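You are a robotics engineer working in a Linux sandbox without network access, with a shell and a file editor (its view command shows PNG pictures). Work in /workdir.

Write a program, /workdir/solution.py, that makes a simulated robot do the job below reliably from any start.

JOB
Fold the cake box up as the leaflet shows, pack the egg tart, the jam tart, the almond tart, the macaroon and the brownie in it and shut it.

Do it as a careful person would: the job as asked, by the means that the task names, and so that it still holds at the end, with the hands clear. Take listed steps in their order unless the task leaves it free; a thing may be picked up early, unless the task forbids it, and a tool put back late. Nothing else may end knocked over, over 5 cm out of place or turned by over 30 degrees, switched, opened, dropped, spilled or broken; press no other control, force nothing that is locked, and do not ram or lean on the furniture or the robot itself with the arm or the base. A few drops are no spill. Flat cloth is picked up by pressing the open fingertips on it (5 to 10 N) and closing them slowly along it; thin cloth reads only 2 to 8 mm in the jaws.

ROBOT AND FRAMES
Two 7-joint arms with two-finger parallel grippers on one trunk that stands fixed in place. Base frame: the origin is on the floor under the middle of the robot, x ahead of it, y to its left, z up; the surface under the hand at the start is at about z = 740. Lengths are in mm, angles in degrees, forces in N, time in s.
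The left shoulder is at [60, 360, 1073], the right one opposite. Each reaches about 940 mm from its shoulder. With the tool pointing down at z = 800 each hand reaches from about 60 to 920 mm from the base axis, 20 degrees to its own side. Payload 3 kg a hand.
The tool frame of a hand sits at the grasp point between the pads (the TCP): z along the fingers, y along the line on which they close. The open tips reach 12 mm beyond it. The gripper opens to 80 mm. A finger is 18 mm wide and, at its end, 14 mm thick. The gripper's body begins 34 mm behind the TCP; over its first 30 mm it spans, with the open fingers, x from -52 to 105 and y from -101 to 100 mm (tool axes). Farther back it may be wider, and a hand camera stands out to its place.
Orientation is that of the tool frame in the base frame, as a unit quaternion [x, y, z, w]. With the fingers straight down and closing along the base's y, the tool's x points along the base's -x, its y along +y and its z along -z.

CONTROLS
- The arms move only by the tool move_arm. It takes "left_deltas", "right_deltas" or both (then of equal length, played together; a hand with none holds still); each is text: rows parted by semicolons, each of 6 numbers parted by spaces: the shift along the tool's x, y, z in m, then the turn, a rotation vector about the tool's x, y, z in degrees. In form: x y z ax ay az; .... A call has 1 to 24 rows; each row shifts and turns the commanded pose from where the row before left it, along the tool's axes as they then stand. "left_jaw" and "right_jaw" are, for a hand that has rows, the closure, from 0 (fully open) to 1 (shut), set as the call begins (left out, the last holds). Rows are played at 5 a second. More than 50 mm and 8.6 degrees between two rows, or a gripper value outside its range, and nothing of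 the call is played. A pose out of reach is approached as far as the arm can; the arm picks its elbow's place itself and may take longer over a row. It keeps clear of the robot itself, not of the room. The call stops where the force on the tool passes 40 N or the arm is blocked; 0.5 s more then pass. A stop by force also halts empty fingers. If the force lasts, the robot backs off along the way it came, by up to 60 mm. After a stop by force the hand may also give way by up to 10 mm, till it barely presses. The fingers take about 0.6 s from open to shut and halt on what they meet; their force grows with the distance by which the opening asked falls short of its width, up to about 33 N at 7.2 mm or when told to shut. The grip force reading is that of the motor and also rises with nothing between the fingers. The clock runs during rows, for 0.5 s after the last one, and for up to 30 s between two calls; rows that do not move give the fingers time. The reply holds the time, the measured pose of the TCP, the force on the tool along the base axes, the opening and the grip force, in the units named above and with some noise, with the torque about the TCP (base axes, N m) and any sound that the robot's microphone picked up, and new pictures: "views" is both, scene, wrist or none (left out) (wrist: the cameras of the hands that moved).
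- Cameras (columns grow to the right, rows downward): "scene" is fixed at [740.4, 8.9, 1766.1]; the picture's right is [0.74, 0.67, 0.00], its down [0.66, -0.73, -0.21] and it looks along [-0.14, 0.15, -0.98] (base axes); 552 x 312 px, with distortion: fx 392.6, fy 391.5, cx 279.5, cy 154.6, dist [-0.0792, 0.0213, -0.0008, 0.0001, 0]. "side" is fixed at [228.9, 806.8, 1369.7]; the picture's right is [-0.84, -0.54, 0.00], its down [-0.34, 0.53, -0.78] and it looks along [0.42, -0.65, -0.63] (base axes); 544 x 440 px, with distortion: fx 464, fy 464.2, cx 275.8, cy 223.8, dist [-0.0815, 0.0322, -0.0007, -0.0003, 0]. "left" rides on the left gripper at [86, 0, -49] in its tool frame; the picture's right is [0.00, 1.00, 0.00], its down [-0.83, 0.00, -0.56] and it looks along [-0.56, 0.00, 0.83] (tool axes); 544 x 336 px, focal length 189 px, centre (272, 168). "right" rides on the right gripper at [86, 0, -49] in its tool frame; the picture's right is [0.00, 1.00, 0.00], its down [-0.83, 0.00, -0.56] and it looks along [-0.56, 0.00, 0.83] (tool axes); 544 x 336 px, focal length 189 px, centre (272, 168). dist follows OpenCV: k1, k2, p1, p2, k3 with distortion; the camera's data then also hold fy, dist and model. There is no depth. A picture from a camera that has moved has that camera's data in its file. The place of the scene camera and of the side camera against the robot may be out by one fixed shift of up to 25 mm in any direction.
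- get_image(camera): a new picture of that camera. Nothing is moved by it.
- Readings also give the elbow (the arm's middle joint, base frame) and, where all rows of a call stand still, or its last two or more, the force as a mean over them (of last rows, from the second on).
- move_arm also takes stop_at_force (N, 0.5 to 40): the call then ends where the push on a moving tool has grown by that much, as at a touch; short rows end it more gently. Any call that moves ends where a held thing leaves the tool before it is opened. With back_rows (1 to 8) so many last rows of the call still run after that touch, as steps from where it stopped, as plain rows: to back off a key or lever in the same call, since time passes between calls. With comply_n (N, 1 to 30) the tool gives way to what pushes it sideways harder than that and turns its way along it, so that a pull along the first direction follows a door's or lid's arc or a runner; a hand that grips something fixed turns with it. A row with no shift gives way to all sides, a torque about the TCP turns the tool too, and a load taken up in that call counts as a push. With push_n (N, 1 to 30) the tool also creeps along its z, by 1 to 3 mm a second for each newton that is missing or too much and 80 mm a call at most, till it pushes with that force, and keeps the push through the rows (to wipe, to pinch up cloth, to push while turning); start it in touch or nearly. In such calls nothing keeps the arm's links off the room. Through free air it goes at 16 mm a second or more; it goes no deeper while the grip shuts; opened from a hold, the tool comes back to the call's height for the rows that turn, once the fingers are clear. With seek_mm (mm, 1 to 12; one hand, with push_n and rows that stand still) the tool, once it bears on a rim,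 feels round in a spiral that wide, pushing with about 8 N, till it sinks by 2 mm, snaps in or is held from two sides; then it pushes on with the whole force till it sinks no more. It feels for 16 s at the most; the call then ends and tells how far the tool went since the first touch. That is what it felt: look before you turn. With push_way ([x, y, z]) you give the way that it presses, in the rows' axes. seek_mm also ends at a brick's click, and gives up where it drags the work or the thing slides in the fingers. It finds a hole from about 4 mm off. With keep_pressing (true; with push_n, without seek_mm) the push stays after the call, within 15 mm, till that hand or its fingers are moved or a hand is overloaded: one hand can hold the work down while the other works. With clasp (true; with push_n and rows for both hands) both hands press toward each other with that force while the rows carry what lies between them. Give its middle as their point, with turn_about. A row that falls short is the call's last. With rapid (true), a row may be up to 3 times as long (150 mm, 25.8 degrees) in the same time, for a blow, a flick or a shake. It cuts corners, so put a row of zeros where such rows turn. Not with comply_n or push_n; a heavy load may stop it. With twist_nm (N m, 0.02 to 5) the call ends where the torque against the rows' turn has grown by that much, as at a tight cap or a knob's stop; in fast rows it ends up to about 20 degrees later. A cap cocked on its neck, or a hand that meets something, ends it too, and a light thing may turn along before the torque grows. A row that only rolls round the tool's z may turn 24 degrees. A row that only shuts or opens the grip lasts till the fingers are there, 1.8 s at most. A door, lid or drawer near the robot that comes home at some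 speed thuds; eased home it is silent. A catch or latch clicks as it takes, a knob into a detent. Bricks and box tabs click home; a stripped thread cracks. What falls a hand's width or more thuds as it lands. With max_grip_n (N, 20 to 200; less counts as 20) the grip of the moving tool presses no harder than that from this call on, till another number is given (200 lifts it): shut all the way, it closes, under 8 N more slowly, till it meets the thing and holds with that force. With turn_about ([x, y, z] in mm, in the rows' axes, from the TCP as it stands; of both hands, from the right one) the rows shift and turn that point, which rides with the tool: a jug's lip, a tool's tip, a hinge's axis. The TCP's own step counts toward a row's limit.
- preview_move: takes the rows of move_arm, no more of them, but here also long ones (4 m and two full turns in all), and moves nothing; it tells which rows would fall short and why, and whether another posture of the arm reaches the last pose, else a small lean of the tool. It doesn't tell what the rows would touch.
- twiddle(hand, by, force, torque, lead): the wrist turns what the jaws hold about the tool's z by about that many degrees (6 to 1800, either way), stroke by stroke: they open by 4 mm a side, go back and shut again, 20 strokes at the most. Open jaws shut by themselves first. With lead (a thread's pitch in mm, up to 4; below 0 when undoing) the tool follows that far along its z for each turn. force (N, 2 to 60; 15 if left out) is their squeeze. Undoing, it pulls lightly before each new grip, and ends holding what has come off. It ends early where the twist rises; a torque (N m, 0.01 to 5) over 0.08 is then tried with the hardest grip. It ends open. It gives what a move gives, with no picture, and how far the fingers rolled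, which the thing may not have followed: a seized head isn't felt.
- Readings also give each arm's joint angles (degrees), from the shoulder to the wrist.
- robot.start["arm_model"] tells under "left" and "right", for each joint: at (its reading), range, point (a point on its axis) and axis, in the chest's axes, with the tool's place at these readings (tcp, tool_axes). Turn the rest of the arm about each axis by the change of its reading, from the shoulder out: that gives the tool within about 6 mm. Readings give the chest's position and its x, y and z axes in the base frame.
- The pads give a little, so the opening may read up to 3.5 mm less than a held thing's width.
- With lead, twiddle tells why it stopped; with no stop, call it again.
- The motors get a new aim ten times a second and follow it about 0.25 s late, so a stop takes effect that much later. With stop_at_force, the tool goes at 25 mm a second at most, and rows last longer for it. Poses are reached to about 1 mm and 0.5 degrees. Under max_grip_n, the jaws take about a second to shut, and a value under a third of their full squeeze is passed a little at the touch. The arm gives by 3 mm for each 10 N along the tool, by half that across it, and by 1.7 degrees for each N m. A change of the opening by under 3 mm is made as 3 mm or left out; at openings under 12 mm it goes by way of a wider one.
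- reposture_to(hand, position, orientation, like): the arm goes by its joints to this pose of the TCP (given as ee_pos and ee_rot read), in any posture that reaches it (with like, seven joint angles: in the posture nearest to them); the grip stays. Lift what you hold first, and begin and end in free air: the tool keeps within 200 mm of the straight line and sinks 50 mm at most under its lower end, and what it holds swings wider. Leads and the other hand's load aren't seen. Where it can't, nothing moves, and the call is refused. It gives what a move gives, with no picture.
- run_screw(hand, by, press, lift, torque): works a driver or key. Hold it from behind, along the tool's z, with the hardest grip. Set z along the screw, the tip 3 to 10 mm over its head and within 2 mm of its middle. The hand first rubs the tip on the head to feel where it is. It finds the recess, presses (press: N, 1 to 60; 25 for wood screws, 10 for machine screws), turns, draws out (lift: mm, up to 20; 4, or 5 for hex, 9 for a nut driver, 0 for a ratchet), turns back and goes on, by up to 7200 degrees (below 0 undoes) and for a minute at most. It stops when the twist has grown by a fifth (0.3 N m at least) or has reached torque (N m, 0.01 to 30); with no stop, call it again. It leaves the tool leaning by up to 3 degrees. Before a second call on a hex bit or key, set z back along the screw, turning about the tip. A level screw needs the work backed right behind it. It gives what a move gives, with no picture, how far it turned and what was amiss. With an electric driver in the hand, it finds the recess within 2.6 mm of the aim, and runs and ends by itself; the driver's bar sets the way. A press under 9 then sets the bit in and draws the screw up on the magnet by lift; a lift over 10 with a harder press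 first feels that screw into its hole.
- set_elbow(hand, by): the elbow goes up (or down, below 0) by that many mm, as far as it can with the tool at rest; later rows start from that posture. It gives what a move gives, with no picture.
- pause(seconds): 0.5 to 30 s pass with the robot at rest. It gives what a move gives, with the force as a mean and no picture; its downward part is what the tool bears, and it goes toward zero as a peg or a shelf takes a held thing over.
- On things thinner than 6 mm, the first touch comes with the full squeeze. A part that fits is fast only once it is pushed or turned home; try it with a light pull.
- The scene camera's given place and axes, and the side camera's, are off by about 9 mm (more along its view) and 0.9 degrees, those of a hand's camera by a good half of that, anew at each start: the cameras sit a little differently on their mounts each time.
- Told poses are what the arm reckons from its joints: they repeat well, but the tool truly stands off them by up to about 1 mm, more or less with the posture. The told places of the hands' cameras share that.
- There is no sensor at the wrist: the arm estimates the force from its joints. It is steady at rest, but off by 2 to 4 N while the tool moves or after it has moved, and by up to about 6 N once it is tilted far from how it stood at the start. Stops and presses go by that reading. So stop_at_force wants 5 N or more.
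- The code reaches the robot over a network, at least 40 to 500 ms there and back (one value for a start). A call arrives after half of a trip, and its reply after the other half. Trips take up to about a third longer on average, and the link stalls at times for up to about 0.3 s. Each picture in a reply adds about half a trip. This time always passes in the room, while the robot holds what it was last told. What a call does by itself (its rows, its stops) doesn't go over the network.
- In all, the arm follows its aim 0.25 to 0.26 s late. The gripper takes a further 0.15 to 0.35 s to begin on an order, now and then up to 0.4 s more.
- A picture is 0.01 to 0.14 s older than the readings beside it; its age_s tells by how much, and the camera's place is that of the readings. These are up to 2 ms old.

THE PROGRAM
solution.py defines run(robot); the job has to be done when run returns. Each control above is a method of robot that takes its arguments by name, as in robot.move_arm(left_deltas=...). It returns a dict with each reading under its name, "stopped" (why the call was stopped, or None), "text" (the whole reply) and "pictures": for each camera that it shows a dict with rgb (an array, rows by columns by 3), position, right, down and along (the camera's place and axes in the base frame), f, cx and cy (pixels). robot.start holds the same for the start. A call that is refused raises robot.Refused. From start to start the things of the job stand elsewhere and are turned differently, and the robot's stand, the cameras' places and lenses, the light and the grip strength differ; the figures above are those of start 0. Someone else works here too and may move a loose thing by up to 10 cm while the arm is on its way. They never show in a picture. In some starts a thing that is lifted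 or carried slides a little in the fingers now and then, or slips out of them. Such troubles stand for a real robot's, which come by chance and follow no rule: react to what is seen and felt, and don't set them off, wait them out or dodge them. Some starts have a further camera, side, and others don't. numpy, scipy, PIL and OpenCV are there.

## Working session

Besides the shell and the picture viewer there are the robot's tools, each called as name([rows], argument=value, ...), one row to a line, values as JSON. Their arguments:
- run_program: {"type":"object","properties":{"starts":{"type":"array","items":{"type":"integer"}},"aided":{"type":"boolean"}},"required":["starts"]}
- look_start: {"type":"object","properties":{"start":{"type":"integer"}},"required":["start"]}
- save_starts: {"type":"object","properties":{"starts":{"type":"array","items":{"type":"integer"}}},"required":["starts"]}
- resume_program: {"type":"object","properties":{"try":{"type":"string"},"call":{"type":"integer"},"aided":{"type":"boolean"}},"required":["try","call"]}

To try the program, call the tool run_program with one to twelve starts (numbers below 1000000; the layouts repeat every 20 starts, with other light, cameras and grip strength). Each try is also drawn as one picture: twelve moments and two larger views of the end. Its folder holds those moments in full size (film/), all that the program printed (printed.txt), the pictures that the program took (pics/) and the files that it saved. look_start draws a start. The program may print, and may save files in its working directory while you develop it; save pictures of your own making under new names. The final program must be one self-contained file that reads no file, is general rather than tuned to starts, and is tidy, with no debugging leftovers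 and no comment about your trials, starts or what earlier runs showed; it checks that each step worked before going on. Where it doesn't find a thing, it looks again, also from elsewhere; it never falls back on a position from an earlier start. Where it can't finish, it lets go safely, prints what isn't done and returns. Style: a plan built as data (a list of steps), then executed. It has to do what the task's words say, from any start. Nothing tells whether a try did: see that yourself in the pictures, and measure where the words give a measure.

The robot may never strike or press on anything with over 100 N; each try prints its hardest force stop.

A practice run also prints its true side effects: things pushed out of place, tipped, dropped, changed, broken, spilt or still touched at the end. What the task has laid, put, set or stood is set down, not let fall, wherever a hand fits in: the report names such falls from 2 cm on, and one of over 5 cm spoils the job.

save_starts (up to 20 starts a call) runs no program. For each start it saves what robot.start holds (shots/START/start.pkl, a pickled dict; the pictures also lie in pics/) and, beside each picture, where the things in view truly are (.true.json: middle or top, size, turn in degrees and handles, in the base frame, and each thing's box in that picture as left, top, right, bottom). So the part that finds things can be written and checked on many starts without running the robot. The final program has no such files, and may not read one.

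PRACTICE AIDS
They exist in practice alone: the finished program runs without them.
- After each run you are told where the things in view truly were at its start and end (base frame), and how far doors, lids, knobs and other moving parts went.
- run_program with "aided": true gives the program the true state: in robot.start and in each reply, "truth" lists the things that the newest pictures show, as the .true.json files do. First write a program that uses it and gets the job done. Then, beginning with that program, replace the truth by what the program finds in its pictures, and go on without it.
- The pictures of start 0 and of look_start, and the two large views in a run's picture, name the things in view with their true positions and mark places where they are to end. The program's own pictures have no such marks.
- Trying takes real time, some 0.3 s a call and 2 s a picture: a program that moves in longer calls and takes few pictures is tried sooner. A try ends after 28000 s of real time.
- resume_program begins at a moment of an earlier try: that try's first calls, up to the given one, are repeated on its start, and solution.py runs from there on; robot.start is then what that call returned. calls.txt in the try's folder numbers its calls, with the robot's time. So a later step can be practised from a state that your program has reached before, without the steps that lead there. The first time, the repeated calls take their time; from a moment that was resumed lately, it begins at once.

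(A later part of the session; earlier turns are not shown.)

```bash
Bend = namedtuple("Bend", "first most low wanted high")
BENDS = {
    **dict.fromkeys(["left side", "right side"], Bend(148, 162, 80, 85, 97)),
    **{name: Bend(163, 178, 77, 84, 100) for name in HINGES if name.endswith("ear")},
    **dict.fromkeys(["left lid wing", "right lid wing"], Bend(162, 176, 89, 94, 110)),
    "lid flap": Bend(120, 150, 60, 68, 85),
}


def carried_by(hinge):
    """The panels that turn with a hinge."""
    return [hinge] + [name for child in HINGES if MODEL[child].parent == hinge
                      for name in carried_by(child)]


class Job:
    def __init__(self, robot):
        self.arms = Arms(robot)
        self.box = dict.fromkeys(["x", "y", "yaw", *HINGES, *MOUNT["left"], *MOUNT["right"]], 0.0)
        self.box["z"] = TABLE
        self.edge = self.board_side = None
        self.pastries = {}  # the foot point of each pastry that is not yet packed
        self.bent = {}  # how far each crease was last bent
        self.pinching = set()
        self.lid_propped = False

    # ------------------------------------------------------------ moving in the box frame

    def go(self, hand, *poses, **manner):
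        p, R = frame_of(self.box)
        self.arms.move(hand, [Pose(p + R @ pose.p, R @ pose.R) for pose in poses], **manner)

    def in_box_frame(self, pose):
        p, R = frame_of(self.box)
        return Pose(R.T @ (pose.p - p), R.T @ pose.R)

    def at(self, hand):
        return self.in_box_frame(self.arms.aim[hand])

    def travel(self, hand, pose, opening=None):
        """Go to the pose over the top of the tray."""
        here = self.at(hand)
        over = [shifted(each, (CLEAR_HEIGHT - each.p[2]) * Z) for each in (here, pose)
                if each.p[2] < CLEAR_HEIGHT]
        self.go(hand, *over, pose, opening=opening)

    def park(self, hand):
        side = SIDE_OF[hand]
        place = Pose(vec(0, 235 * side, 190), attitude(side * Y, side * Y, 15))
        if np.linalg.norm(self.at(hand).p - place.p) > 25:
            self.travel(hand, place)

    def pressed(self, hand, pose, depth):
        """The pose that presses straight down, at about 2 N a mm, as the arm gives."""
        outward = unit((pose.p - self.in_box_frame(Pose(SHOULDER[hand], pose.R)).p) * (1, 1, 0))
        return shifted(pose, -depth * (Z + 0.25 * outward))

    def pinch(self, hand, side, y, lean=20, out=0):
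        """Take hold of a side wall from above."""
        toward = SIDE_OF[hand] * Y
        grip = Pose(vec(side * (86.5 + out), y, PINCH_HEIGHT), attitude(toward, toward, lean))
        self.travel(hand, drawn_back(grip, 45), opening=44)
        self.go(hand, grip, step=12)
        self.pinching.add(hand)
        self.go(hand, grip, grip, grip, grip, opening=0)
        if not 0.5 < self.arms.opening(hand) < 12 and self.arms.reply[f"{hand}_grasp_force"] < 0:
            raise Trouble("the side wall is not in the fingers")

    def heave(self, hand, height):
        """Hold the pinched wall this far above the table; below 0, press it down."""
        here = self.at(hand)
        levels = [0, height] if height < 0 < here.p[2] - PINCH_HEIGHT - 3 else [height]
        self.go(hand, *(shifted(here, (PINCH_HEIGHT + z - here.p[2]) * Z) for z in levels), step=6)

    def slide(self, hand, x, y, yaw=0):
        """Slide the box by its pinched wall."""
        self.heave(hand, 1)
        grip = self.at(hand)
        self.box.update(x=x, y=y, yaw=yaw)
        self.go(hand, grip, step=10, swivel=2)

    def unpinch(self, hand):
        self.pinching.discard(hand)
        self.go(hand, self.at(hand), opening=40)
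        self.go(hand, drawn_back(self.at(hand), 60), step=20)

    def let_go(self):
        """Put down what is held and take both hands clear."""
        for hand in ("right", "left"):
            self.arms.aim[hand] = self.arms.measured(hand)
            for move in (self.release, self.park):
                with suppress(Trouble, self.arms.robot.Refused):
                    move(hand)
        self.lid_propped = False

    def release(self, hand):
        if hand in self.pinching:
            self.heave(hand, 0)
            self.unpinch(hand)
        elif self.at(hand).p[2] < CLEAR_HEIGHT:
            opening = self.arms.opening(hand)
            self.go(hand, self.at(hand), opening=min(opening + 20, 80) if opening > 10 else None)
            self.go(hand, drawn_back(self.at(hand), 70), step=12)

    # ------------------------------------------------------------ looking

    def picture(self, hand, x, y, z, camera=-X):
        self.travel(hand, Pose(vec(x, y, z), attitude(camera)))
        view = self.arms.view(hand)
        self.arms.aim[hand] = self.arms.measured(hand)
        return view

    def look(self, y=0, hand="left", **moved):
        """Find the box again; each keyword is a range in which a hinge may now stand."""
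        self.look_for(y, hand, {name.replace("_", " "): span for name, span in moved.items()})

    def look_for(self, y, hand, moved):
        loose = {name for hinge in moved for name in carried_by(hinge)}
        steady = card([name for name in PANELS if name not in loose])
        for offset in (vec(0, 0, 0), vec(-30, 20 * SIDE_OF[hand], 70), vec(40, 0, 110)):
            view = self.picture(hand, *(vec(-45, y, self.headroom(y)) + offset))
            for lost in (False, True):
                box = dict(self.box)
                if lost:
                    search_place(box, view, steady, 120, 30)
                fit(box, [view], steady, PLACE, (10, 6, 3, 2))
                for hinges in self.search_order(moved):
                    ranges = {h: np.arange(moved[h][0], moved[h][1] + 1, 3.0 * len(hinges))
                              for h in hinges}
                    search_values(box, [view], card(carried_by(hinges[0])), ranges, 1.5 * len(hinges))
                bent = {hinge: 4 for hinge in HINGES if box[hinge] != 0 or hinge in moved}
                fit(box, [view], card(PANELS), {**PLACE, **bent}, (5, 3, 2, 2))
                if agreement(box, [view], card(PANELS), least=100) > 0.7:
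                    self.box = box
                    return view
        raise Trouble("the box is not to be made out")

    @staticmethod
    def search_order(moved):
        """The moved hinges in groups; those that follow each other closely are searched together."""
        pairs = [pair for pair in (("front wall", "inner wall"), ("back wall", "lid"))
                 if set(pair) <= set(moved)]
        return pairs + [(hinge,) for hinge in moved if not any(hinge in pair for pair in pairs)]

    def headroom(self, y):
        """A height for the looking hand that is clear of the lid."""
        frames = panel_frames(self.box)
        points = np.vstack([frames[name].p + MODEL[name].points @ frames[name].R.T for name in LID])
        points = (points - frame_of(self.box).p) @ frame_of(self.box).R
        return max(165, np.max(points[np.abs(points[:, 1] - y) < 150, 2], initial=0) + 50)

    def find_blank(self):
        """Find the flat blank under the left hand, or else from further places."""
        blank = card(PANELS, outline_only=True)
        for place in (None, vec(480, 230, 1090), vec(600, 100, 1090), vec(450, 60, 1090)):
            if place is not None:
                self.arms.move("left", [Pose(place, attitude(-X))])
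            view = self.arms.view("left")
            box = {**self.box, "x": view.tool.p[0] + 60, "y": view.tool.p[1] - 60, "yaw": 0.0}
            search_place(box, view, card(PANELS), 240, 40)
            fit(box, [view], blank, {**PLACE, **mount_errors("left")}, (12, 8, 4, 2))
            if agreement(box, [view], blank, least=100) > 0.6:
                self.box.update({key: box[key] for key in PLACE})
                return
        raise Trouble("the blank is not to be seen")

    def survey(self):
        """Calibrate both hand cameras on the blank; find the table's edge and the pastries."""
        self.find_blank()
        self.park("right")
        left = [self.picture("left", *place) for place in
                ((-40, 150, 230, Y), (-60, 80, 230, -X), (-40, 30, 230, -Y))]
        self.park("left")
        right = [self.picture("right", *place) for place in ((-70, -170, 210, -Y), (-80, -160, 190, -X))]
        blank = card(PANELS, outline_only=True)
        for views, hand in ((left, "left"), (right, "right")):
            search_place(dict(self.box), views[0], blank, 0, 0)
        fit(self.box, left + right, blank, {**PLACE, **mount_errors("left"), **mount_errors("right")},
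            (16, 12, 8, 4, 2, 2))
        if min(agreement(self.box, [view], blank) for view in left + right) < 0.7:
            raise Trouble("the pictures of the blank do not agree")
        self.edge = find_table_edge(self.box, left[::2])
        self.find_pastries()
        self.board_side = max(foot[1] for foot in self.pastries.values())
        self.park("right")

    def find_pastries(self):
        for x, y in ((-130, -260), (-30, -260), (-220, -260), (-100, -380)):
            place = vec(self.box["x"] + x, self.box["y"] + y, TABLE + 270)
            self.travel("right", self.in_box_frame(Pose(place, attitude(-X))))
            view = self.arms.view("right")
            for name in set(PASTRIES) - set(self.pastries):
                pastry = find_pastry(self.box, view, name, vec(place[0] + 90, place[1], BOARD), 220, 0.4)
                if pastry and all(np.linalg.norm(frame_of(pastry).p - foot) > 38
                                  for foot in self.pastries.values()):
                    self.pastries[name] = frame_of(pastry).p
            if len(self.pastries) == len(PASTRIES):
                return
        raise Trouble(f"not to be seen: {', '.join(set(PASTRIES) - set(self.pastries))}")

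    # ------------------------------------------------------------ creases

    def next_bend(self, name):
        """How far to bend this crease now, or None if it rests where it should."""
        bend, rest = BENDS[name], self.box[name]
        if rest > bend.high:
            raise Trouble(f"the {name} stands at {rest:.0f} degrees")
        if rest >= bend.low:
            return None
        if rest < 0.65 * bend.wanted or name not in self.bent:
            return bend.first
        return min(self.bent[name] + (bend.wanted - rest) / SPRING_BACK, bend.most)

    def stand_fork(self, hand, fold, lean, opening, depth):
        lever = (opening / 2 + FINGER * (lean > 0)) * cos(lean) - TIP * sin(lean)
        return self.pressed(hand, fork(fold, lean + 0.0032 * depth * lever, opening), depth)

    def drive_over(self, hand, name, fold, start, top):
        """With the fork standing and wide open, bend the flap to the top angle and let it back."""
        lean_now, opening = fork_setting(fold, start)[0], 80
        for angle in (*np.arange(start, top), top):
            lean, wanted = fork_setting(fold, angle)
            if opening - wanted >= 3.3 or abs(lean - lean_now) > 3 or angle == top:
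                lean_now, opening = lean, wanted if opening - wanted >= 3.1 else opening
                self.go(hand, self.stand_fork(hand, fold, lean, opening, 10),
                        opening=opening, step=8, swivel=4)
        self.bent[name] = top
        self.go(hand, self.stand_fork(hand, fold, lean_now, opening, 4), step=3)
        for angle in np.linspace(top, SPRING_BACK * top - 14, 5)[1:]:
            lean, opening = fork_setting(fold, angle)
            self.go(hand, self.stand_fork(hand, fold, lean, opening, 4), opening=opening, step=12)
        self.go(hand, *(shifted(self.at(hand), z * Z) for z in (4, 8, 14, 30, 55, 80)))

    def lift_hooked(self, hand, name, fold, top):
        """The outer finger is under the flap's edge: stand the fork up and bend the flap."""
        self.go(hand, hook(fold, fold.hinge - (fold.length - 8.5) * fold.inward + 23 * Z, -10),
                step=3, swivel=3)
        self.go(hand, self.stand_fork(hand, fold, -2, 80, 8), step=2, swivel=2)
        self.drive_over(hand, name, fold, fold.leans[0][0] + 3, top)

    def bend_further(self, name, top):
        """Come down astride a flap that already stands, and bend it further."""
        fold = FOLDS[name]._replace(stand=50, leans=WIDE_LEANS)
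        start = max(self.box[name] - 12, 45)
        lean = fork_setting(fold, start)[0]
        self.travel("left", shifted(fork(fold, lean, 80), 55 * Z - 6 * fold.inward), opening=80)
        self.go("left", shifted(fork(fold, lean, 80), 8 * Z - 6 * fold.inward), step=15)
        self.go("left", self.stand_fork("left", fold, lean, 80, 10), step=3)
        self.drive_over("left", name, fold, start, top)

    def settle(self, name, bend):
        """Call bend with a growing top angle until the crease rests where it should."""
        for _ in range(4):
            top = self.next_bend(name)
            if top is None:
                return
            bend(top)
        if self.next_bend(name):
            raise Trouble(f"the {name} springs back to {self.box[name]:.0f} degrees")

    # ------------------------------------------------------------ the sides

    def working_place(self):
        return np.clip(600, self.edge + 115, self.edge + 170), self.board_side + 297

    def drag_to_edge(self):
        """Drag the blank by the fingertips until the left side juts out over the table's edge."""
        for _ in range(5):
            dx = self.edge + 14 + 86.5 * cos(self.box["yaw"]) - self.box["x"]
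            dy = self.working_place()[1] - self.box["y"]
            if -5 < dx < 4 and abs(dy) < 15:
                return
            way = np.array([(np.clip(dx, -abs(dy), 0), dy, 0), (dx, dy, 0)]) @ frame_of(self.box).R / 0.94
            press = tips_at(vec(0, 65, 3), attitude(Y))
            self.travel("left", shifted(press, 10 * Z), opening=0)
            self.go("left", shifted(press, -5 * Z), step=3)
            self.go("left", *(shifted(press, each - 5 * Z) for each in way), step=10)
            self.go("left", shifted(self.at("left"), 20 * Z), step=7)
            self.box.update(x=self.box["x"] + dx, y=self.box["y"] + dy)
            self.look(60)
        raise Trouble("the blank does not follow the fingers")

    def fold_left_side(self):
        name = "left side"
        if self.box[name] > 50:
            return
        self.drag_to_edge()
        near = np.linalg.norm(frame_of(self.box).p - SHOULDER["left"]) < 440
        hand, other = ("right", "left") if near else ("left", "right")
        fold = FOLDS[name]._replace(camera=SIDE_OF[hand] * Y)
        rim = fold.hinge - fold.length * fold.inward - 5.5 * Z
        self.park(other)
        self.travel(hand, shifted(hook(fold, rim - 9 * X, -20), 30 * Z), opening=80)
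        self.go(hand, hook(fold, rim - 9 * X, -20), hook(fold, rim + 7 * X, -20), step=7)
        self.go(hand, self.stand_fork(hand, fold, -19, 80, 10), step=2.5)
        self.go(hand, self.stand_fork(hand, fold, -2, 80, 10), step=2.5, swivel=2)
        self.drive_over(hand, name, fold, 23, BENDS[name].first)
        self.park("right")
        self.look(left_side=(0, 110))
        if self.box[name] < 60:
            raise Trouble("the left side is not up")

    def fold_right_side(self):
        """Tip the blank over the table's edge, so that a finger gets under the far side."""
        name, overhang = "right side", 40
        if self.box[name] > 50:
            return
        self.park("left")
        self.pinch("right", -1, -20)
        self.slide("right", self.edge + 86.5 - overhang, self.working_place()[1])
        self.box["left side"] = 90.0
        self.look(230)
        fold, grip = FOLDS[name], self.at("right")
        pivot = vec(self.edge - self.box["x"], 0, 0)
        rim = Pose(fold.hinge + (fold.length - 6) * X, grip.R)
        lever = rim.p[0] + 6 - pivot[0]
        high, low = np.degrees(46 / lever), np.degrees(28 / lever)
        under = hook(fold, swung(rim, pivot, -Y, low).p, -28)
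        self.travel("left", shifted(under, 25 * X + 70 * Z), opening=80)
        self.go("right", swung(shifted(grip, -Z), pivot, -Y, high), step=3, swivel=3)
        self.go("left", shifted(under, 25 * X), step=15)
        self.go("left", under, step=6)
        self.go("right", swung(shifted(grip, -Z), pivot, -Y, low - 1), step=3, swivel=3)
        self.unpinch("right")
        self.park("right")
        self.lift_hooked("left", name, fold, BENDS[name].first)
        self.look(left_side=(60, 110), right_side=(0, 110))
        if self.box[name] < 60:
            raise Trouble("the right side is not up")

    def move_to_work(self):
        self.park("right")
        self.pinch("left", -1, 70, out=3)
        self.slide("left", *self.working_place())
        self.unpinch("left")
        self.look()
        if np.linalg.norm(frame_of(self.box).p[:2] - self.working_place()) > 15:
            raise Trouble("the blank did not come along")

    def set_side_upright(self, name):
        def bend(top):
            self.bend_further(name, top)
            self.look_for(0, "left", {name: (50, 110)})
        self.settle(name, bend)

    # ------------------------------------------------------------ the ears and the front

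    def fold_ear(self, name):
        """One hand holds the side wall, the other sweeps the ear round."""
        side, end = -1 if "left" in name else 1, -1 if "front" in name else 1
        worker, holder = ("right", "left") if end < 0 else ("left", "right")

        def bend(top):
            self.park(worker)
            self.pinch(holder, side, 70 if end < 0 else -58)
            self.heave(holder, -3)
            start = self.box[name] - 35
            self.travel(worker, shifted(at_ear(side, end, start, gap=8), 30 * Z), opening=0)
            self.go(worker, at_ear(side, end, start, gap=8), step=15)
            angles = [*np.arange(start, top, 10), top, *np.linspace(top, 100, 6)[1:]]
            self.go(worker, *(at_ear(side, end, angle) for angle in angles),
                    *(shifted(at_ear(side, end, 100), z * Z) for z in (10, 25, 50, 75)))
            self.bent[name] = top
            if worker == "right":
                self.park("right")
            self.unpinch(holder)
            self.park("right")
            self.look_for(0, "left", {name: (0, 120)})
        self.settle(name, bend)

    def raise_front(self):
        """Raise the front wall and roll its top and the inner wall over, without locking them."""
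        if self.box["inner wall"] > 70:
            return
        self.park("right")
        self.pinch("left", -1, 35)
        x, start = -62, max(self.box["front wall"] - 30, 12)
        entry = under_panel(-1, FRONT_HINGE + x * X, start, 80, 50)
        if self.box["front wall"] < 30:
            entry = tips_at(vec(x, -185, 9), entry.R)
            self.heave("left", 38)
        self.travel("right", drawn_back(entry, 50), opening=0)
        self.go("right", entry, step=8)
        self.heave("left", -6)
        self.go("right", *(under_panel(-1, FRONT_HINGE + x * X, angle, 80, 50)
                           for angle in np.arange(start, 89, 4)))
        top = vec(x, -89, 50)
        for first, last in ((90, 185), (185, 205), (205, 225)):
            self.go("right", *(under_panel(-1, top + 0.2 * (angle - 90) * X, angle, 36,
                                           np.interp(angle, (90, 220), (50, 35)))
                               for angle in np.arange(first, last + 1, 5)))
            if self.arms.push("right") > 15:
                break
        self.go("right", *(under_panel(-1, top + 22 * X, angle, 40, 45)
                           for angle in np.linspace(last - 15, 100, 8)))
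        self.go("right", shifted(self.at("right"), vec(0, -70, 30)), step=15)
        self.park("right")
        self.slide("left", np.clip(580, self.edge + 92, self.edge + 170), self.board_side + 170)
        self.unpinch("left")
        self.box["wall top"] = 52.0
        self.look(front_wall=(0, 90), inner_wall=(-50, 100))
        if self.box["front wall"] < 35 or sum(self.box[name] for name in FRONT) < 95:
            raise Trouble("the front wall is not up")

    def lock_front(self):
        """Press the inner wall down and squeeze it against the front wall: the tabs click in."""
        if self.box["inner wall"] > 70:
            return
        wall, elevation = self.box["front wall"], min(sum(self.box[name] for name in FRONT), 125)
        pin = tips_at(vec(0, 215, 3), attitude(Y, Y, 12))
        self.travel("left", shifted(pin, 10 * Z), opening=0)
        self.go("left", self.pressed("left", pin, 6), step=4)
        y, z = on_inner_wall(wall, elevation)
        self.travel("right", astride_front(y - 10, z + 40, 54), opening=54)
        self.go("right", astride_front(y - 10, z + 4, 54), step=15)
        stages = [(wall, elevation), (68, 141), (76, 151), (83, 161), (87, 170), (88, 180), (88, 190)]
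        self.go("right", *(astride_front(*on_inner_wall(*stage), 54) for stage in stages), step=4)
        for dip in (22, 35, 47, 58, 68, 78, 88):
            y = -84.8 + 38 * cos(dip) + HALF_CARD * sin(dip)
            z = 49.5 - 38 * sin(dip) + HALF_CARD * cos(dip)
            self.go("right", astride_front(y, z, y + 93.5), opening=y + 93.5, step=3)
        self.go("right", *[self.at("right")] * 4, opening=0)
        self.go("right", self.at("right"), opening=30)
        self.go("right", shifted(self.at("right"), 60 * Z), step=15)
        self.park("right")
        self.box["wall top"] = 82.0
        self.look(front_wall=(42, 96), inner_wall=(-20, 110))
        if self.box["front wall"] < 82 or self.box["inner wall"] < 70:
            raise Trouble("the tabs are not in their slots")

    # ------------------------------------------------------------ the back wall and the lid

    def hold_tray(self):
        if "right" not in self.pinching:
            self.park("left")
            self.pinch("right", -1, -25, lean=30, out=2)
            self.heave("right", -5)

    def get_under_lid(self, x, y):
        """Lift the tray by a side wall and set it down with the lid on the left fingers."""
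        self.hold_tray()
        entry = tips_at(vec(x, y, 9), attitude(-Y, Y, 50))
        self.travel("left", drawn_back(entry, 55), opening=0)
        self.heave("right", 44)
        self.go("left", entry, step=9)
        self.heave("right", -6)

    def raise_back(self):
        if self.box["back wall"] > 20:
            return
        self.get_under_lid(-50, 341)
        self.go("left", *lid_sweep(-50, [
            (2, 4, 195, 50), (18, 33, 192, 55), (28, 66, 188, 62), (28, 92, 175, 70),
            (32, 97, 110, 70), (42, 102, 60, 68), (56, 108, 32, 62), (72, 118, 14, 55),
            (84, 120, 0, 50), (91, 100, -6, 50), (70, 100, 10, 60), (45, 90, 60, 70),
            (35, 75, 170, 70), (20, 35, 235, 60)]))
        self.go("left", shifted(self.at("left"), 110 * Z))
        self.box.update({"back wall": 36.0, "lid": 22.0})
        self.look(210, back_wall=(0, 60), lid=(0, 48))
        if self.box["back wall"] < 15:
            raise Trouble("the back wall is not up")

    def hook_lid_flap(self, name, top):
        """Hook a wing or the flap while the lid is in the air, then fold it with the lid pinned."""
        fold = FOLDS[name]
        wall, elevation = self.box["back wall"], self.box["back wall"] + self.box["lid"]

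        def on_lid(wall, elevation, out):
            wide = fold._replace(stand=fold.stand - 3 - out)
            foot = wide.hinge + wide.stand * wide.inward + 2 * HALF_CARD * Z
            pose = swung(fork(wide, -22, 80), foot, X, 0.8 * max(elevation - 8, 0) * abs(fold.inward[1]))
            return shifted(pose, inside_lid(foot, wall, elevation) - foot)
        foot = fold.hinge + (fold.stand - 3) * fold.inward
        low = np.degrees(np.arcsin(33 / (foot - BACK_HINGE)[1]))
        lying = inside_lid(foot, wall, elevation)[2] < 42
        first = (low + 12, low + 12) if lying else (wall + 9, elevation + 17)
        self.travel("left", shifted(on_lid(*first, 15), 50 * Z), opening=80)
        if lying:
            self.heave("right", 45)
        self.go("left", *(on_lid(*stage, 15) for stage in np.linspace(first, (low, low), 11)), step=17)
        self.go("left", on_lid(low, low, 0), step=5)
        if lying:
            self.heave("right", -5)
        self.lift_hooked("left", name, fold, top)

    def fold_lid_flap(self, name):
        def bend(top):
            self.hold_tray()
            if self.box[name] < 45:
                self.hook_lid_flap(name, top)
            else:
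                self.bend_further(name, top)
            self.box.update({"back wall": 2.0, "lid": 4.0, name: SPRING_BACK * top})
            self.look_for(210, "left", {"back wall": (0, 24), "lid": (0, 24), name: (0, 120)})
        self.settle(name, bend)

    def prop_lid(self):
        """Leave the left fingers under the lid, so that the filled tray need not be lifted."""
        self.get_under_lid(-30, 296)
        self.unpinch("right")
        self.lid_propped = True
        self.look(-40, "right", back_wall=(0, 12), lid=(0, 12))

    # ------------------------------------------------------------ the pastries

    def over(self, foot, camera, height):
        """The right hand above a pastry; it leans a little where the arm is stretched."""
        back = (SHOULDER["right"] - foot) * (1, 1, 0)
        lean = np.clip((np.linalg.norm(back) - 778) / 3.2, 0, 15)
        return Pose(foot + (22 + height) * Z, attitude(heading(camera), unit(back), lean))

    def in_tray(self, foot):
        return np.all(np.abs(self.in_box_frame(Pose(foot, np.eye(3))).p[:2]) < 80)

    def spot(self, name, view, around, span):
        """The pastry in this view, standing on the board, on the table or in the box."""
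        pastry = find_pastry(self.box, view, name, around, span)
        if pastry:
            fit(pastry, [view], outline(name), {"x": 8, "y": 8, "z": 6, "yaw": 5}, (3, 2, 2))
            level = (TABLE + 2 * HALF_CARD if self.in_tray(frame_of(pastry).p)
                     else BOARD if pastry["z"] > TABLE + 3 else TABLE)
            sight = frame_of(pastry).p + PASTRIES[name].height * Z - view.camera(pastry).p
            pastry.update(zip("xyz", frame_of(pastry).p + sight * (level - pastry["z"]) / sight[2]))
            fit(pastry, [view], outline(name), {"x": 5, "y": 5, "yaw": 5}, (3, 2))
        return pastry

    def find_again(self, name):
        """Look for the pastry where it was last seen, then from further off."""
        last = self.pastries[name]
        for offset, camera, span in (((0, 0, 100), 200, 110), ((0, 0, 200), 250, 200),
                                     ((-70, 90, 220), 180, 240), ((-40, -90, 220), 180, 240)):
            self.travel("right", self.in_box_frame(self.over(last + vec(*offset[:2], 0), camera, offset[2])))
            view = self.arms.view("right")
            for other, foot in self.pastries.items():
                seen = find_pastry(self.box, view, other, foot, 60, 0.5) if other != name else None
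                if seen:
                    self.pastries[other] = frame_of(seen).p
            pastry = self.spot(name, view, last, span)
            if pastry:
                return pastry
        raise Trouble(f"the {name} is not to be seen")

    def grasp_heading(self, name, pastry):
        """The heading of the camera at which the fingers have the most room."""
        width, slot = PASTRIES[name].width, PASTRIES[name].slot[2] + self.box["yaw"]
        others = [foot for other, foot in self.pastries.items() if other != name]

        def merit(camera):
            fingers = frame_of(pastry).p + np.outer((1, -1), heading(camera + 90)) * (width / 2 + 13)
            room = min((np.linalg.norm(finger - foot) for finger in fingers for foot in others), default=99)
            return min(room, 52) - 0.03 * abs(camera - slot)
        if name == "brownie":
            return max((180 + wrap(pastry["yaw"], 90) + turns for turns in (0, 90)), key=merit)
        return max(np.arange(130, 310, 10), key=merit)

    def held(self, name):
        """The pastry's foot point against the TCP, if the camera shows it between the fingers."""
        view = self.arms.view("right")
        foot = view.tool.p - 22 * Z
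        pastry = {**self.box, **dict(zip("xyz", foot)),
                  "yaw": np.degrees(np.arctan2(view.tool.R[1, 0], view.tool.R[0, 0]))}
        fit(pastry, [view], outline(name), {"x": 3, "y": 3, "z": 2}, (10, 6, 3, 2))
        if colour_match(pastry, view, name, frame_of(pastry).p[None])[0] > 0.25:
            return frame_of(pastry).p - view.tool.p
        raise Trouble(f"the {name} is not in the fingers")

    def pick(self, name):
        width, grip = PASTRIES[name].width, PASTRIES[name].grip
        pastry = self.find_again(name)
        for _ in range(4):
            foot, camera = frame_of(pastry).p, self.grasp_heading(name, pastry)
            self.arms.move("right", [self.over(foot, camera, 65)], opening=width + 12)
            self.arms.move("right", [self.over(foot, camera, 42)])
            pastry = self.spot(name, self.arms.view("right"), foot, 45) or self.find_again(name)
            self.pastries[name] = frame_of(pastry).p
            if np.linalg.norm(self.pastries[name] - foot) < 6:
                break
        else:
            raise Trouble(f"the {name} does not stay in one place")
        foot = self.pastries[name]
        if name == "brownie":
            camera += wrap(pastry["yaw"] - camera, 90)
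        self.arms.move("right", [self.over(foot, camera, height) for height in (30, 0)], step=10)
        self.arms.move("right", [self.over(foot, camera, 0)] * 4, opening=grip)
        self.arms.move("right", [self.over(foot, camera, height) for height in (3, 8, 16, 24)])
        self.held(name)

    def pack(self, name):
        width, _, grip, _, (x, y, camera) = PASTRIES[name]
        self.pick(name)
        carry = Pose(vec(x, y, 84), attitude(heading(camera)))
        here = self.at("right")
        self.go("right", shifted(here, (84 - here.p[2]) * Z), step=10)
        self.go("right", carry, step=20, swivel=6)
        offset = frame_of(self.box).R.T @ self.held(name)
        down = Pose(vec(x, y, 2 * HALF_CARD + 1) - np.clip(offset, (-8, -8, -30), (8, 8, -21)), carry.R)
        self.go("right", shifted(down, 35 * Z), down, step=9)
        self.go("right", down, down, opening=width + 3)
        self.pastries[name] = frame_of(self.box).p + frame_of(self.box).R @ vec(x, y, 2 * HALF_CARD)
        self.go("right", *(shifted(down, z * Z) for z in (8, 18, 30, 55, 90)))
        pastry = self.spot(name, self.arms.view("right"), self.pastries[name], 30)
        if not pastry or np.linalg.norm(frame_of(pastry).p - self.pastries[name]) > 7:
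            raise Trouble(f"the {name} does not stand in its place")

    # ------------------------------------------------------------ shutting

    def shut(self):
        """Swing the lid over, push its flap in behind the front wall and press it home."""
        x = -30
        pin = tips_at(vec(-20, -88.5, 51.5) + 9 * vec(0, cos(35), sin(35)), attitude(-Y, -Y, 35))
        self.travel("right", shifted(pin, 8 * Z), opening=60)
        self.go("right", self.pressed("right", pin, 6), step=3)
        self.go("left", *lid_sweep(x, [(3, 5, 155, 50), (22, 35, 152, 55), (48, 68, 148, 62),
                                       (64, 89, 135, 70), (80, 108, 120, 68), (90, 128, 110, 57)]))
        self.go("right", shifted(pin, 5 * Z), step=4)
        R = attitude(-Y, -Y, 30)

        def corner_at(y, z):
            return tips_at(vec(20, y, z) + 9 * R[:, 0], R)
        self.go("right", shifted(corner_at(-170, 70), 0 * Z), opening=0)
        self.go("left", *lid_sweep(x, [(90, 128, 110, 57), (90, 145, 110, 48), (90, 163, 110, 42)]))
        self.go("right", corner_at(-112, 78))
        self.go("right", corner_at(-100, 78), corner_at(-74.5, 68), step=4)
        self.go("left", *lid_sweep(x, [(90, 163, 110, 42), (90, 169, 110, 40)]), step=3)
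        self.go("right", corner_at(-90, 66), step=4)
        self.go("right", corner_at(-170, 90))
        self.go("left", *lid_sweep(x, [(90, 169, 110, 40), (90, 181, 110, 40)]), step=3)
        self.go("left", *(shifted(self.at("left"), z * Z) for z in (3, 6, 12, 25, 50)))
        self.park("right")
        self.box.update({"back wall": 90.0, "lid": 88.0})
        self.look(back_wall=(66, 96), lid=(54, 96))
        self.park("left")
        if self.box["back wall"] + self.box["lid"] < 174:
            raise Trouble("the lid is not shut")


def mount_errors(hand):
    return dict(zip(MOUNT[hand], (8, 8, 8, 1, 1, 1)))

E
cat > src/g_plan.py <<'E'

# ---------------------------------------------------------------- the plan

Step = namedtuple("Step", "what action arguments")
EARS = ["left front ear", "right front ear", "right back ear", "left back ear"]
PLAN = [
    Step("find the blank, the table's edge and the pastries", Job.survey, ()),
    Step("fold up the left side", Job.fold_left_side, ()),
    Step("fold up the right side", Job.fold_right_side, ()),
    Step("slide the blank back onto the table", Job.move_to_work, ()),
    *(Step(f"set the {side} upright", Job.set_side_upright, (side,))
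      for side in ("left side", "right side")),
    *(Step(f"fold in the {ear}", Job.fold_ear, (ear,)) for ear in EARS),
    Step("fold up the front wall", Job.raise_front, ()),
    Step("lock the inner wall's tabs", Job.lock_front, ()),
    Step("fold up the back wall", Job.raise_back, ()),
    *(Step(f"fold the {flap}", Job.fold_lid_flap, (flap,))
      for flap in ("left lid wing", "right lid wing", "lid flap")),
    Step("prop the lid on the left fingers", Job.prop_lid, ()),
    *(Step(f"pack the {name}", Job.pack, (name,)) for name in PASTRIES),
    Step("shut the lid", Job.shut, ()),
]
ATTEMPTS = 1


def carry_out(job, step):
    """Try a step a few times, letting go and looking afresh in between."""
    for attempt in range(ATTEMPTS):
        try:
            if attempt:
                job.look_afresh()
            step.action(job, *step.arguments)
            return True
        except (Trouble, job.arms.robot.Refused) as trouble:
            print(f"Could not {step.what}: {trouble}")
            job.let_go()
    return False


def run(robot):
    job = Job(robot)
    for number, step in enumerate(PLAN):
        if not carry_out(job, step):
            print("Not done:", "; ".join(each.what for each in PLAN[number:]))
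            return
    print("The box is folded, packed and shut.")
E
sed -i 's/^from itertools import product/from contextlib import suppress\nfrom itertools import product/' src/a_head.py
sed -i 's/^def find_pastry(state, view, name, around, span):/def find_pastry(state, view, name, around, span, least=0.25):/; s/return pastry if score > 0.2 else None/return pastry if score > least else None/' src/c_scene.py
cat > mock2.py <<'E'
"""dry run of the final-style program with ideal vision: python3 mock2.py layouts..."""
import sys,glob,numpy as np
import kin
from tools import load,truth
exec(''.join(open(f).read() for f in sorted(glob.glob('/workdir/src/[a-g]_*.py'))))
EDGE=dict(zip(range(20),[391,441,341,391,441,391,391,494,391,494,494,494,341,341,391,391,441,391,494,391]))
class M:
    class Refused(Exception): pass
    def __init__(s,st):
        s.q={h:np.array(st[h+'_joint angles'],float) for h in('left','right')}; s.T={h:kin.frames(h,s.q[h])[-1] for h in s.q}; s.op={'left':80,'right':80}
        s.n=0; s.t=0; s.start=s.rep(); s.bad={}; s.step=''
    def rep(s):
        d=dict(stopped=None,text='',clock=0)
        for h in s.q: d.update({h+'_ee_pos':s.T[h][:3,3].copy(),h+'_ee_rot':Rotation.from_matrix(s.T[h][:3,:3]).as_quat(),h+'_contact_force':np.zeros(3),h+'_opening':s.op[h],h+'_grasp_force':30})
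        return d
    def move_arm(s,**k):
        s.n+=1; h='left' if 'left_deltas' in k else 'right'; r=np.array([[float(v) for v in r.split()] for r in k[h+'_deltas'].split(';')]); s.t+=len(r)*.2+.85
        if h+'_jaw' in k: s.op[h]=80*(1-k[h+'_jaw'])
        worst=(999,); err=0; lim=(99,0); fl=(99,''); o='left' if h=='right' else 'right'; Co=None
        for i in range(len(r)):
            assert np.linalg.norm(r[i,:3])<=.05 and np.linalg.norm(r[i,3:])<=8.6,r[i]
            D=np.eye(4); D[:3,3]=r[i,:3]*1000; D[:3,:3]=Rotation.from_rotvec(r[i,3:],degrees=True).as_matrix(); s.T[h]=s.T[h]@D
            s.q[h],e,a=kin.ik(h,s.q[h],s.T[h][:3,3],s.T[h][:3,:3]); err=max(err,e,a); m=np.minimum(s.q[h]-kin.LO,kin.HI-s.q[h]); lim=min(lim,(round(m.min()),m.argmin()+1))
            if i%5==4 or i==len(r)-1 and len(r)>2:
                C=kin.cloud(h,s.q[h],s.op[h]); fl=min(fl,kin.floor(C))
                if np.linalg.norm(s.T[h][:3,3]-s.T[o][:3,3])<450: Co=Co or kin.cloud(o,s.q[o],s.op[o]); worst=min(worst,kin.clearance(C,Co))
        f=sys._getframe(1); lines=[]
        while f: 
            if f.f_code.co_filename=='<string>' and f.f_code.co_name not in('move','go','travel'): lines.append(f'{f.f_code.co_name}:{f.f_lineno}')
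            f=f.f_back
        for bad,txt in((worst[0]<25,f'clear{worst}'),(err>1.5,f'err{err:.0f}'),(lim[0]<3,f'lim{lim[0]}j{lim[1]}'),(fl[0]<6,f'floor{fl}')):
            if bad: s.bad.setdefault((s.step,h[0],lines[0],txt[:3]),txt)
        return s.rep()
def dry(n):
    st=load(n); T=truth(n); m=M(st); job=Job(m); b=T['cake box']; G=globals()
    feet={k:vec(*T[k]['centre'][:2],BOARD) for k in PASTRIES}
    Arms.view=lambda s,h:type('V',(),dict(tool=s.measured(h)))
    Job.find_blank=lambda s:s.box.update(x=b['centre'][0],y=b['centre'][1],yaw=b['yaw'])
    G['fit']=G['search_place']=lambda *a,**k:None; G['agreement']=lambda *a,**k:1; G['find_table_edge']=lambda *a:EDGE[n]
    G['find_pastry']=lambda st,v,name,*a:{**st,**dict(zip('xyz',job.pastries.get(name,feet[name]))),'yaw':T[name]['yaw']}
    Job.spot=lambda s,name,*a:find_pastry(s.box,0,name); Job.held=lambda s,name:vec(0,0,-22)
    def sv(box,views,shape,ranges,*a):
        for h in ranges:
            if h in job.bent: box[h]=job.bent[h]*(.52 if 'ear' in h else .535 if 'side' in h else .575)
            elif h=='front wall': box[h]=90 if box['wall top']>80 else 52
            elif h=='inner wall': box[h]=98 if box['wall top']>80 else 20
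    G['search_values']=sv
    for s in PLAN:
        m.step=s.what[:22]; t=m.t; s.action(job,*s.arguments)
        if len(sys.argv)==2: print(s.what,round(m.t-t))
    print('layout',n,'edge',EDGE[n],'pmax',job.board_side,m.n,'calls',round(m.t),'s')
    for k,v in m.bad.items(): print('   ',*k[:3],v)
for a in sys.argv[1:]: dry(int(a))
E
python3 mock2.py 10
```

```text
find the blank, the table's edge and the pastries 31
fold up the left side 58
fold up the right side 70
slide the blank back onto the table 17
set the left side upright 35
set the right side upright 35
fold in the left front ear 29
fold in the right front ear 28
fold in the right back ear 30
fold in the left back ear 30
fold up the front wall 58
lock the inner wall's tabs 40
fold up the back wall 52
fold the left lid wing 45
fold the right lid wing 51
fold the lid flap 40
prop the lid on the left fingers 18
pack the egg tart 20
pack the jam tart 20
pack the almond tart 22
pack the macaroon 22
pack the brownie 20
shut the lid 42
layout 10 edge 494 pmax -188.0 428 calls 814 s
    fold up the left side l fold_left_side:926 floor(0, 'hand')
    fold up the left side l fold_left_side:927 floor(-6, 'hand')
    fold up the front wall l picture:740 clear(2, 'hand', 'hand')
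    fold the left lid wing l hook_lid_flap:1109 clear(8, 'cam', 'l5')
    fold the left lid wing l hook_lid_flap:1109 lim1j7
    fold the left lid wing l hook_lid_flap:1112 lim1j3
    fold the left lid wing l hook_lid_flap:1113 lim2j7
    fold the left lid wing l lift_hooked:868 err3
    fold the left lid wing l lift_hooked:868 lim0j3
    fold the right lid win l hook_lid_flap:1112 clear(23, 'l4', 'l5')
    fold the right lid win l hook_lid_flap:1113 clear(23, 'l4', 'l5')
    pack the egg tart r pack:1232 clear(24, 'l5', 'l4')
    pack the almond tart r pack:1232 clear(19, 'l5', 'l4')
```

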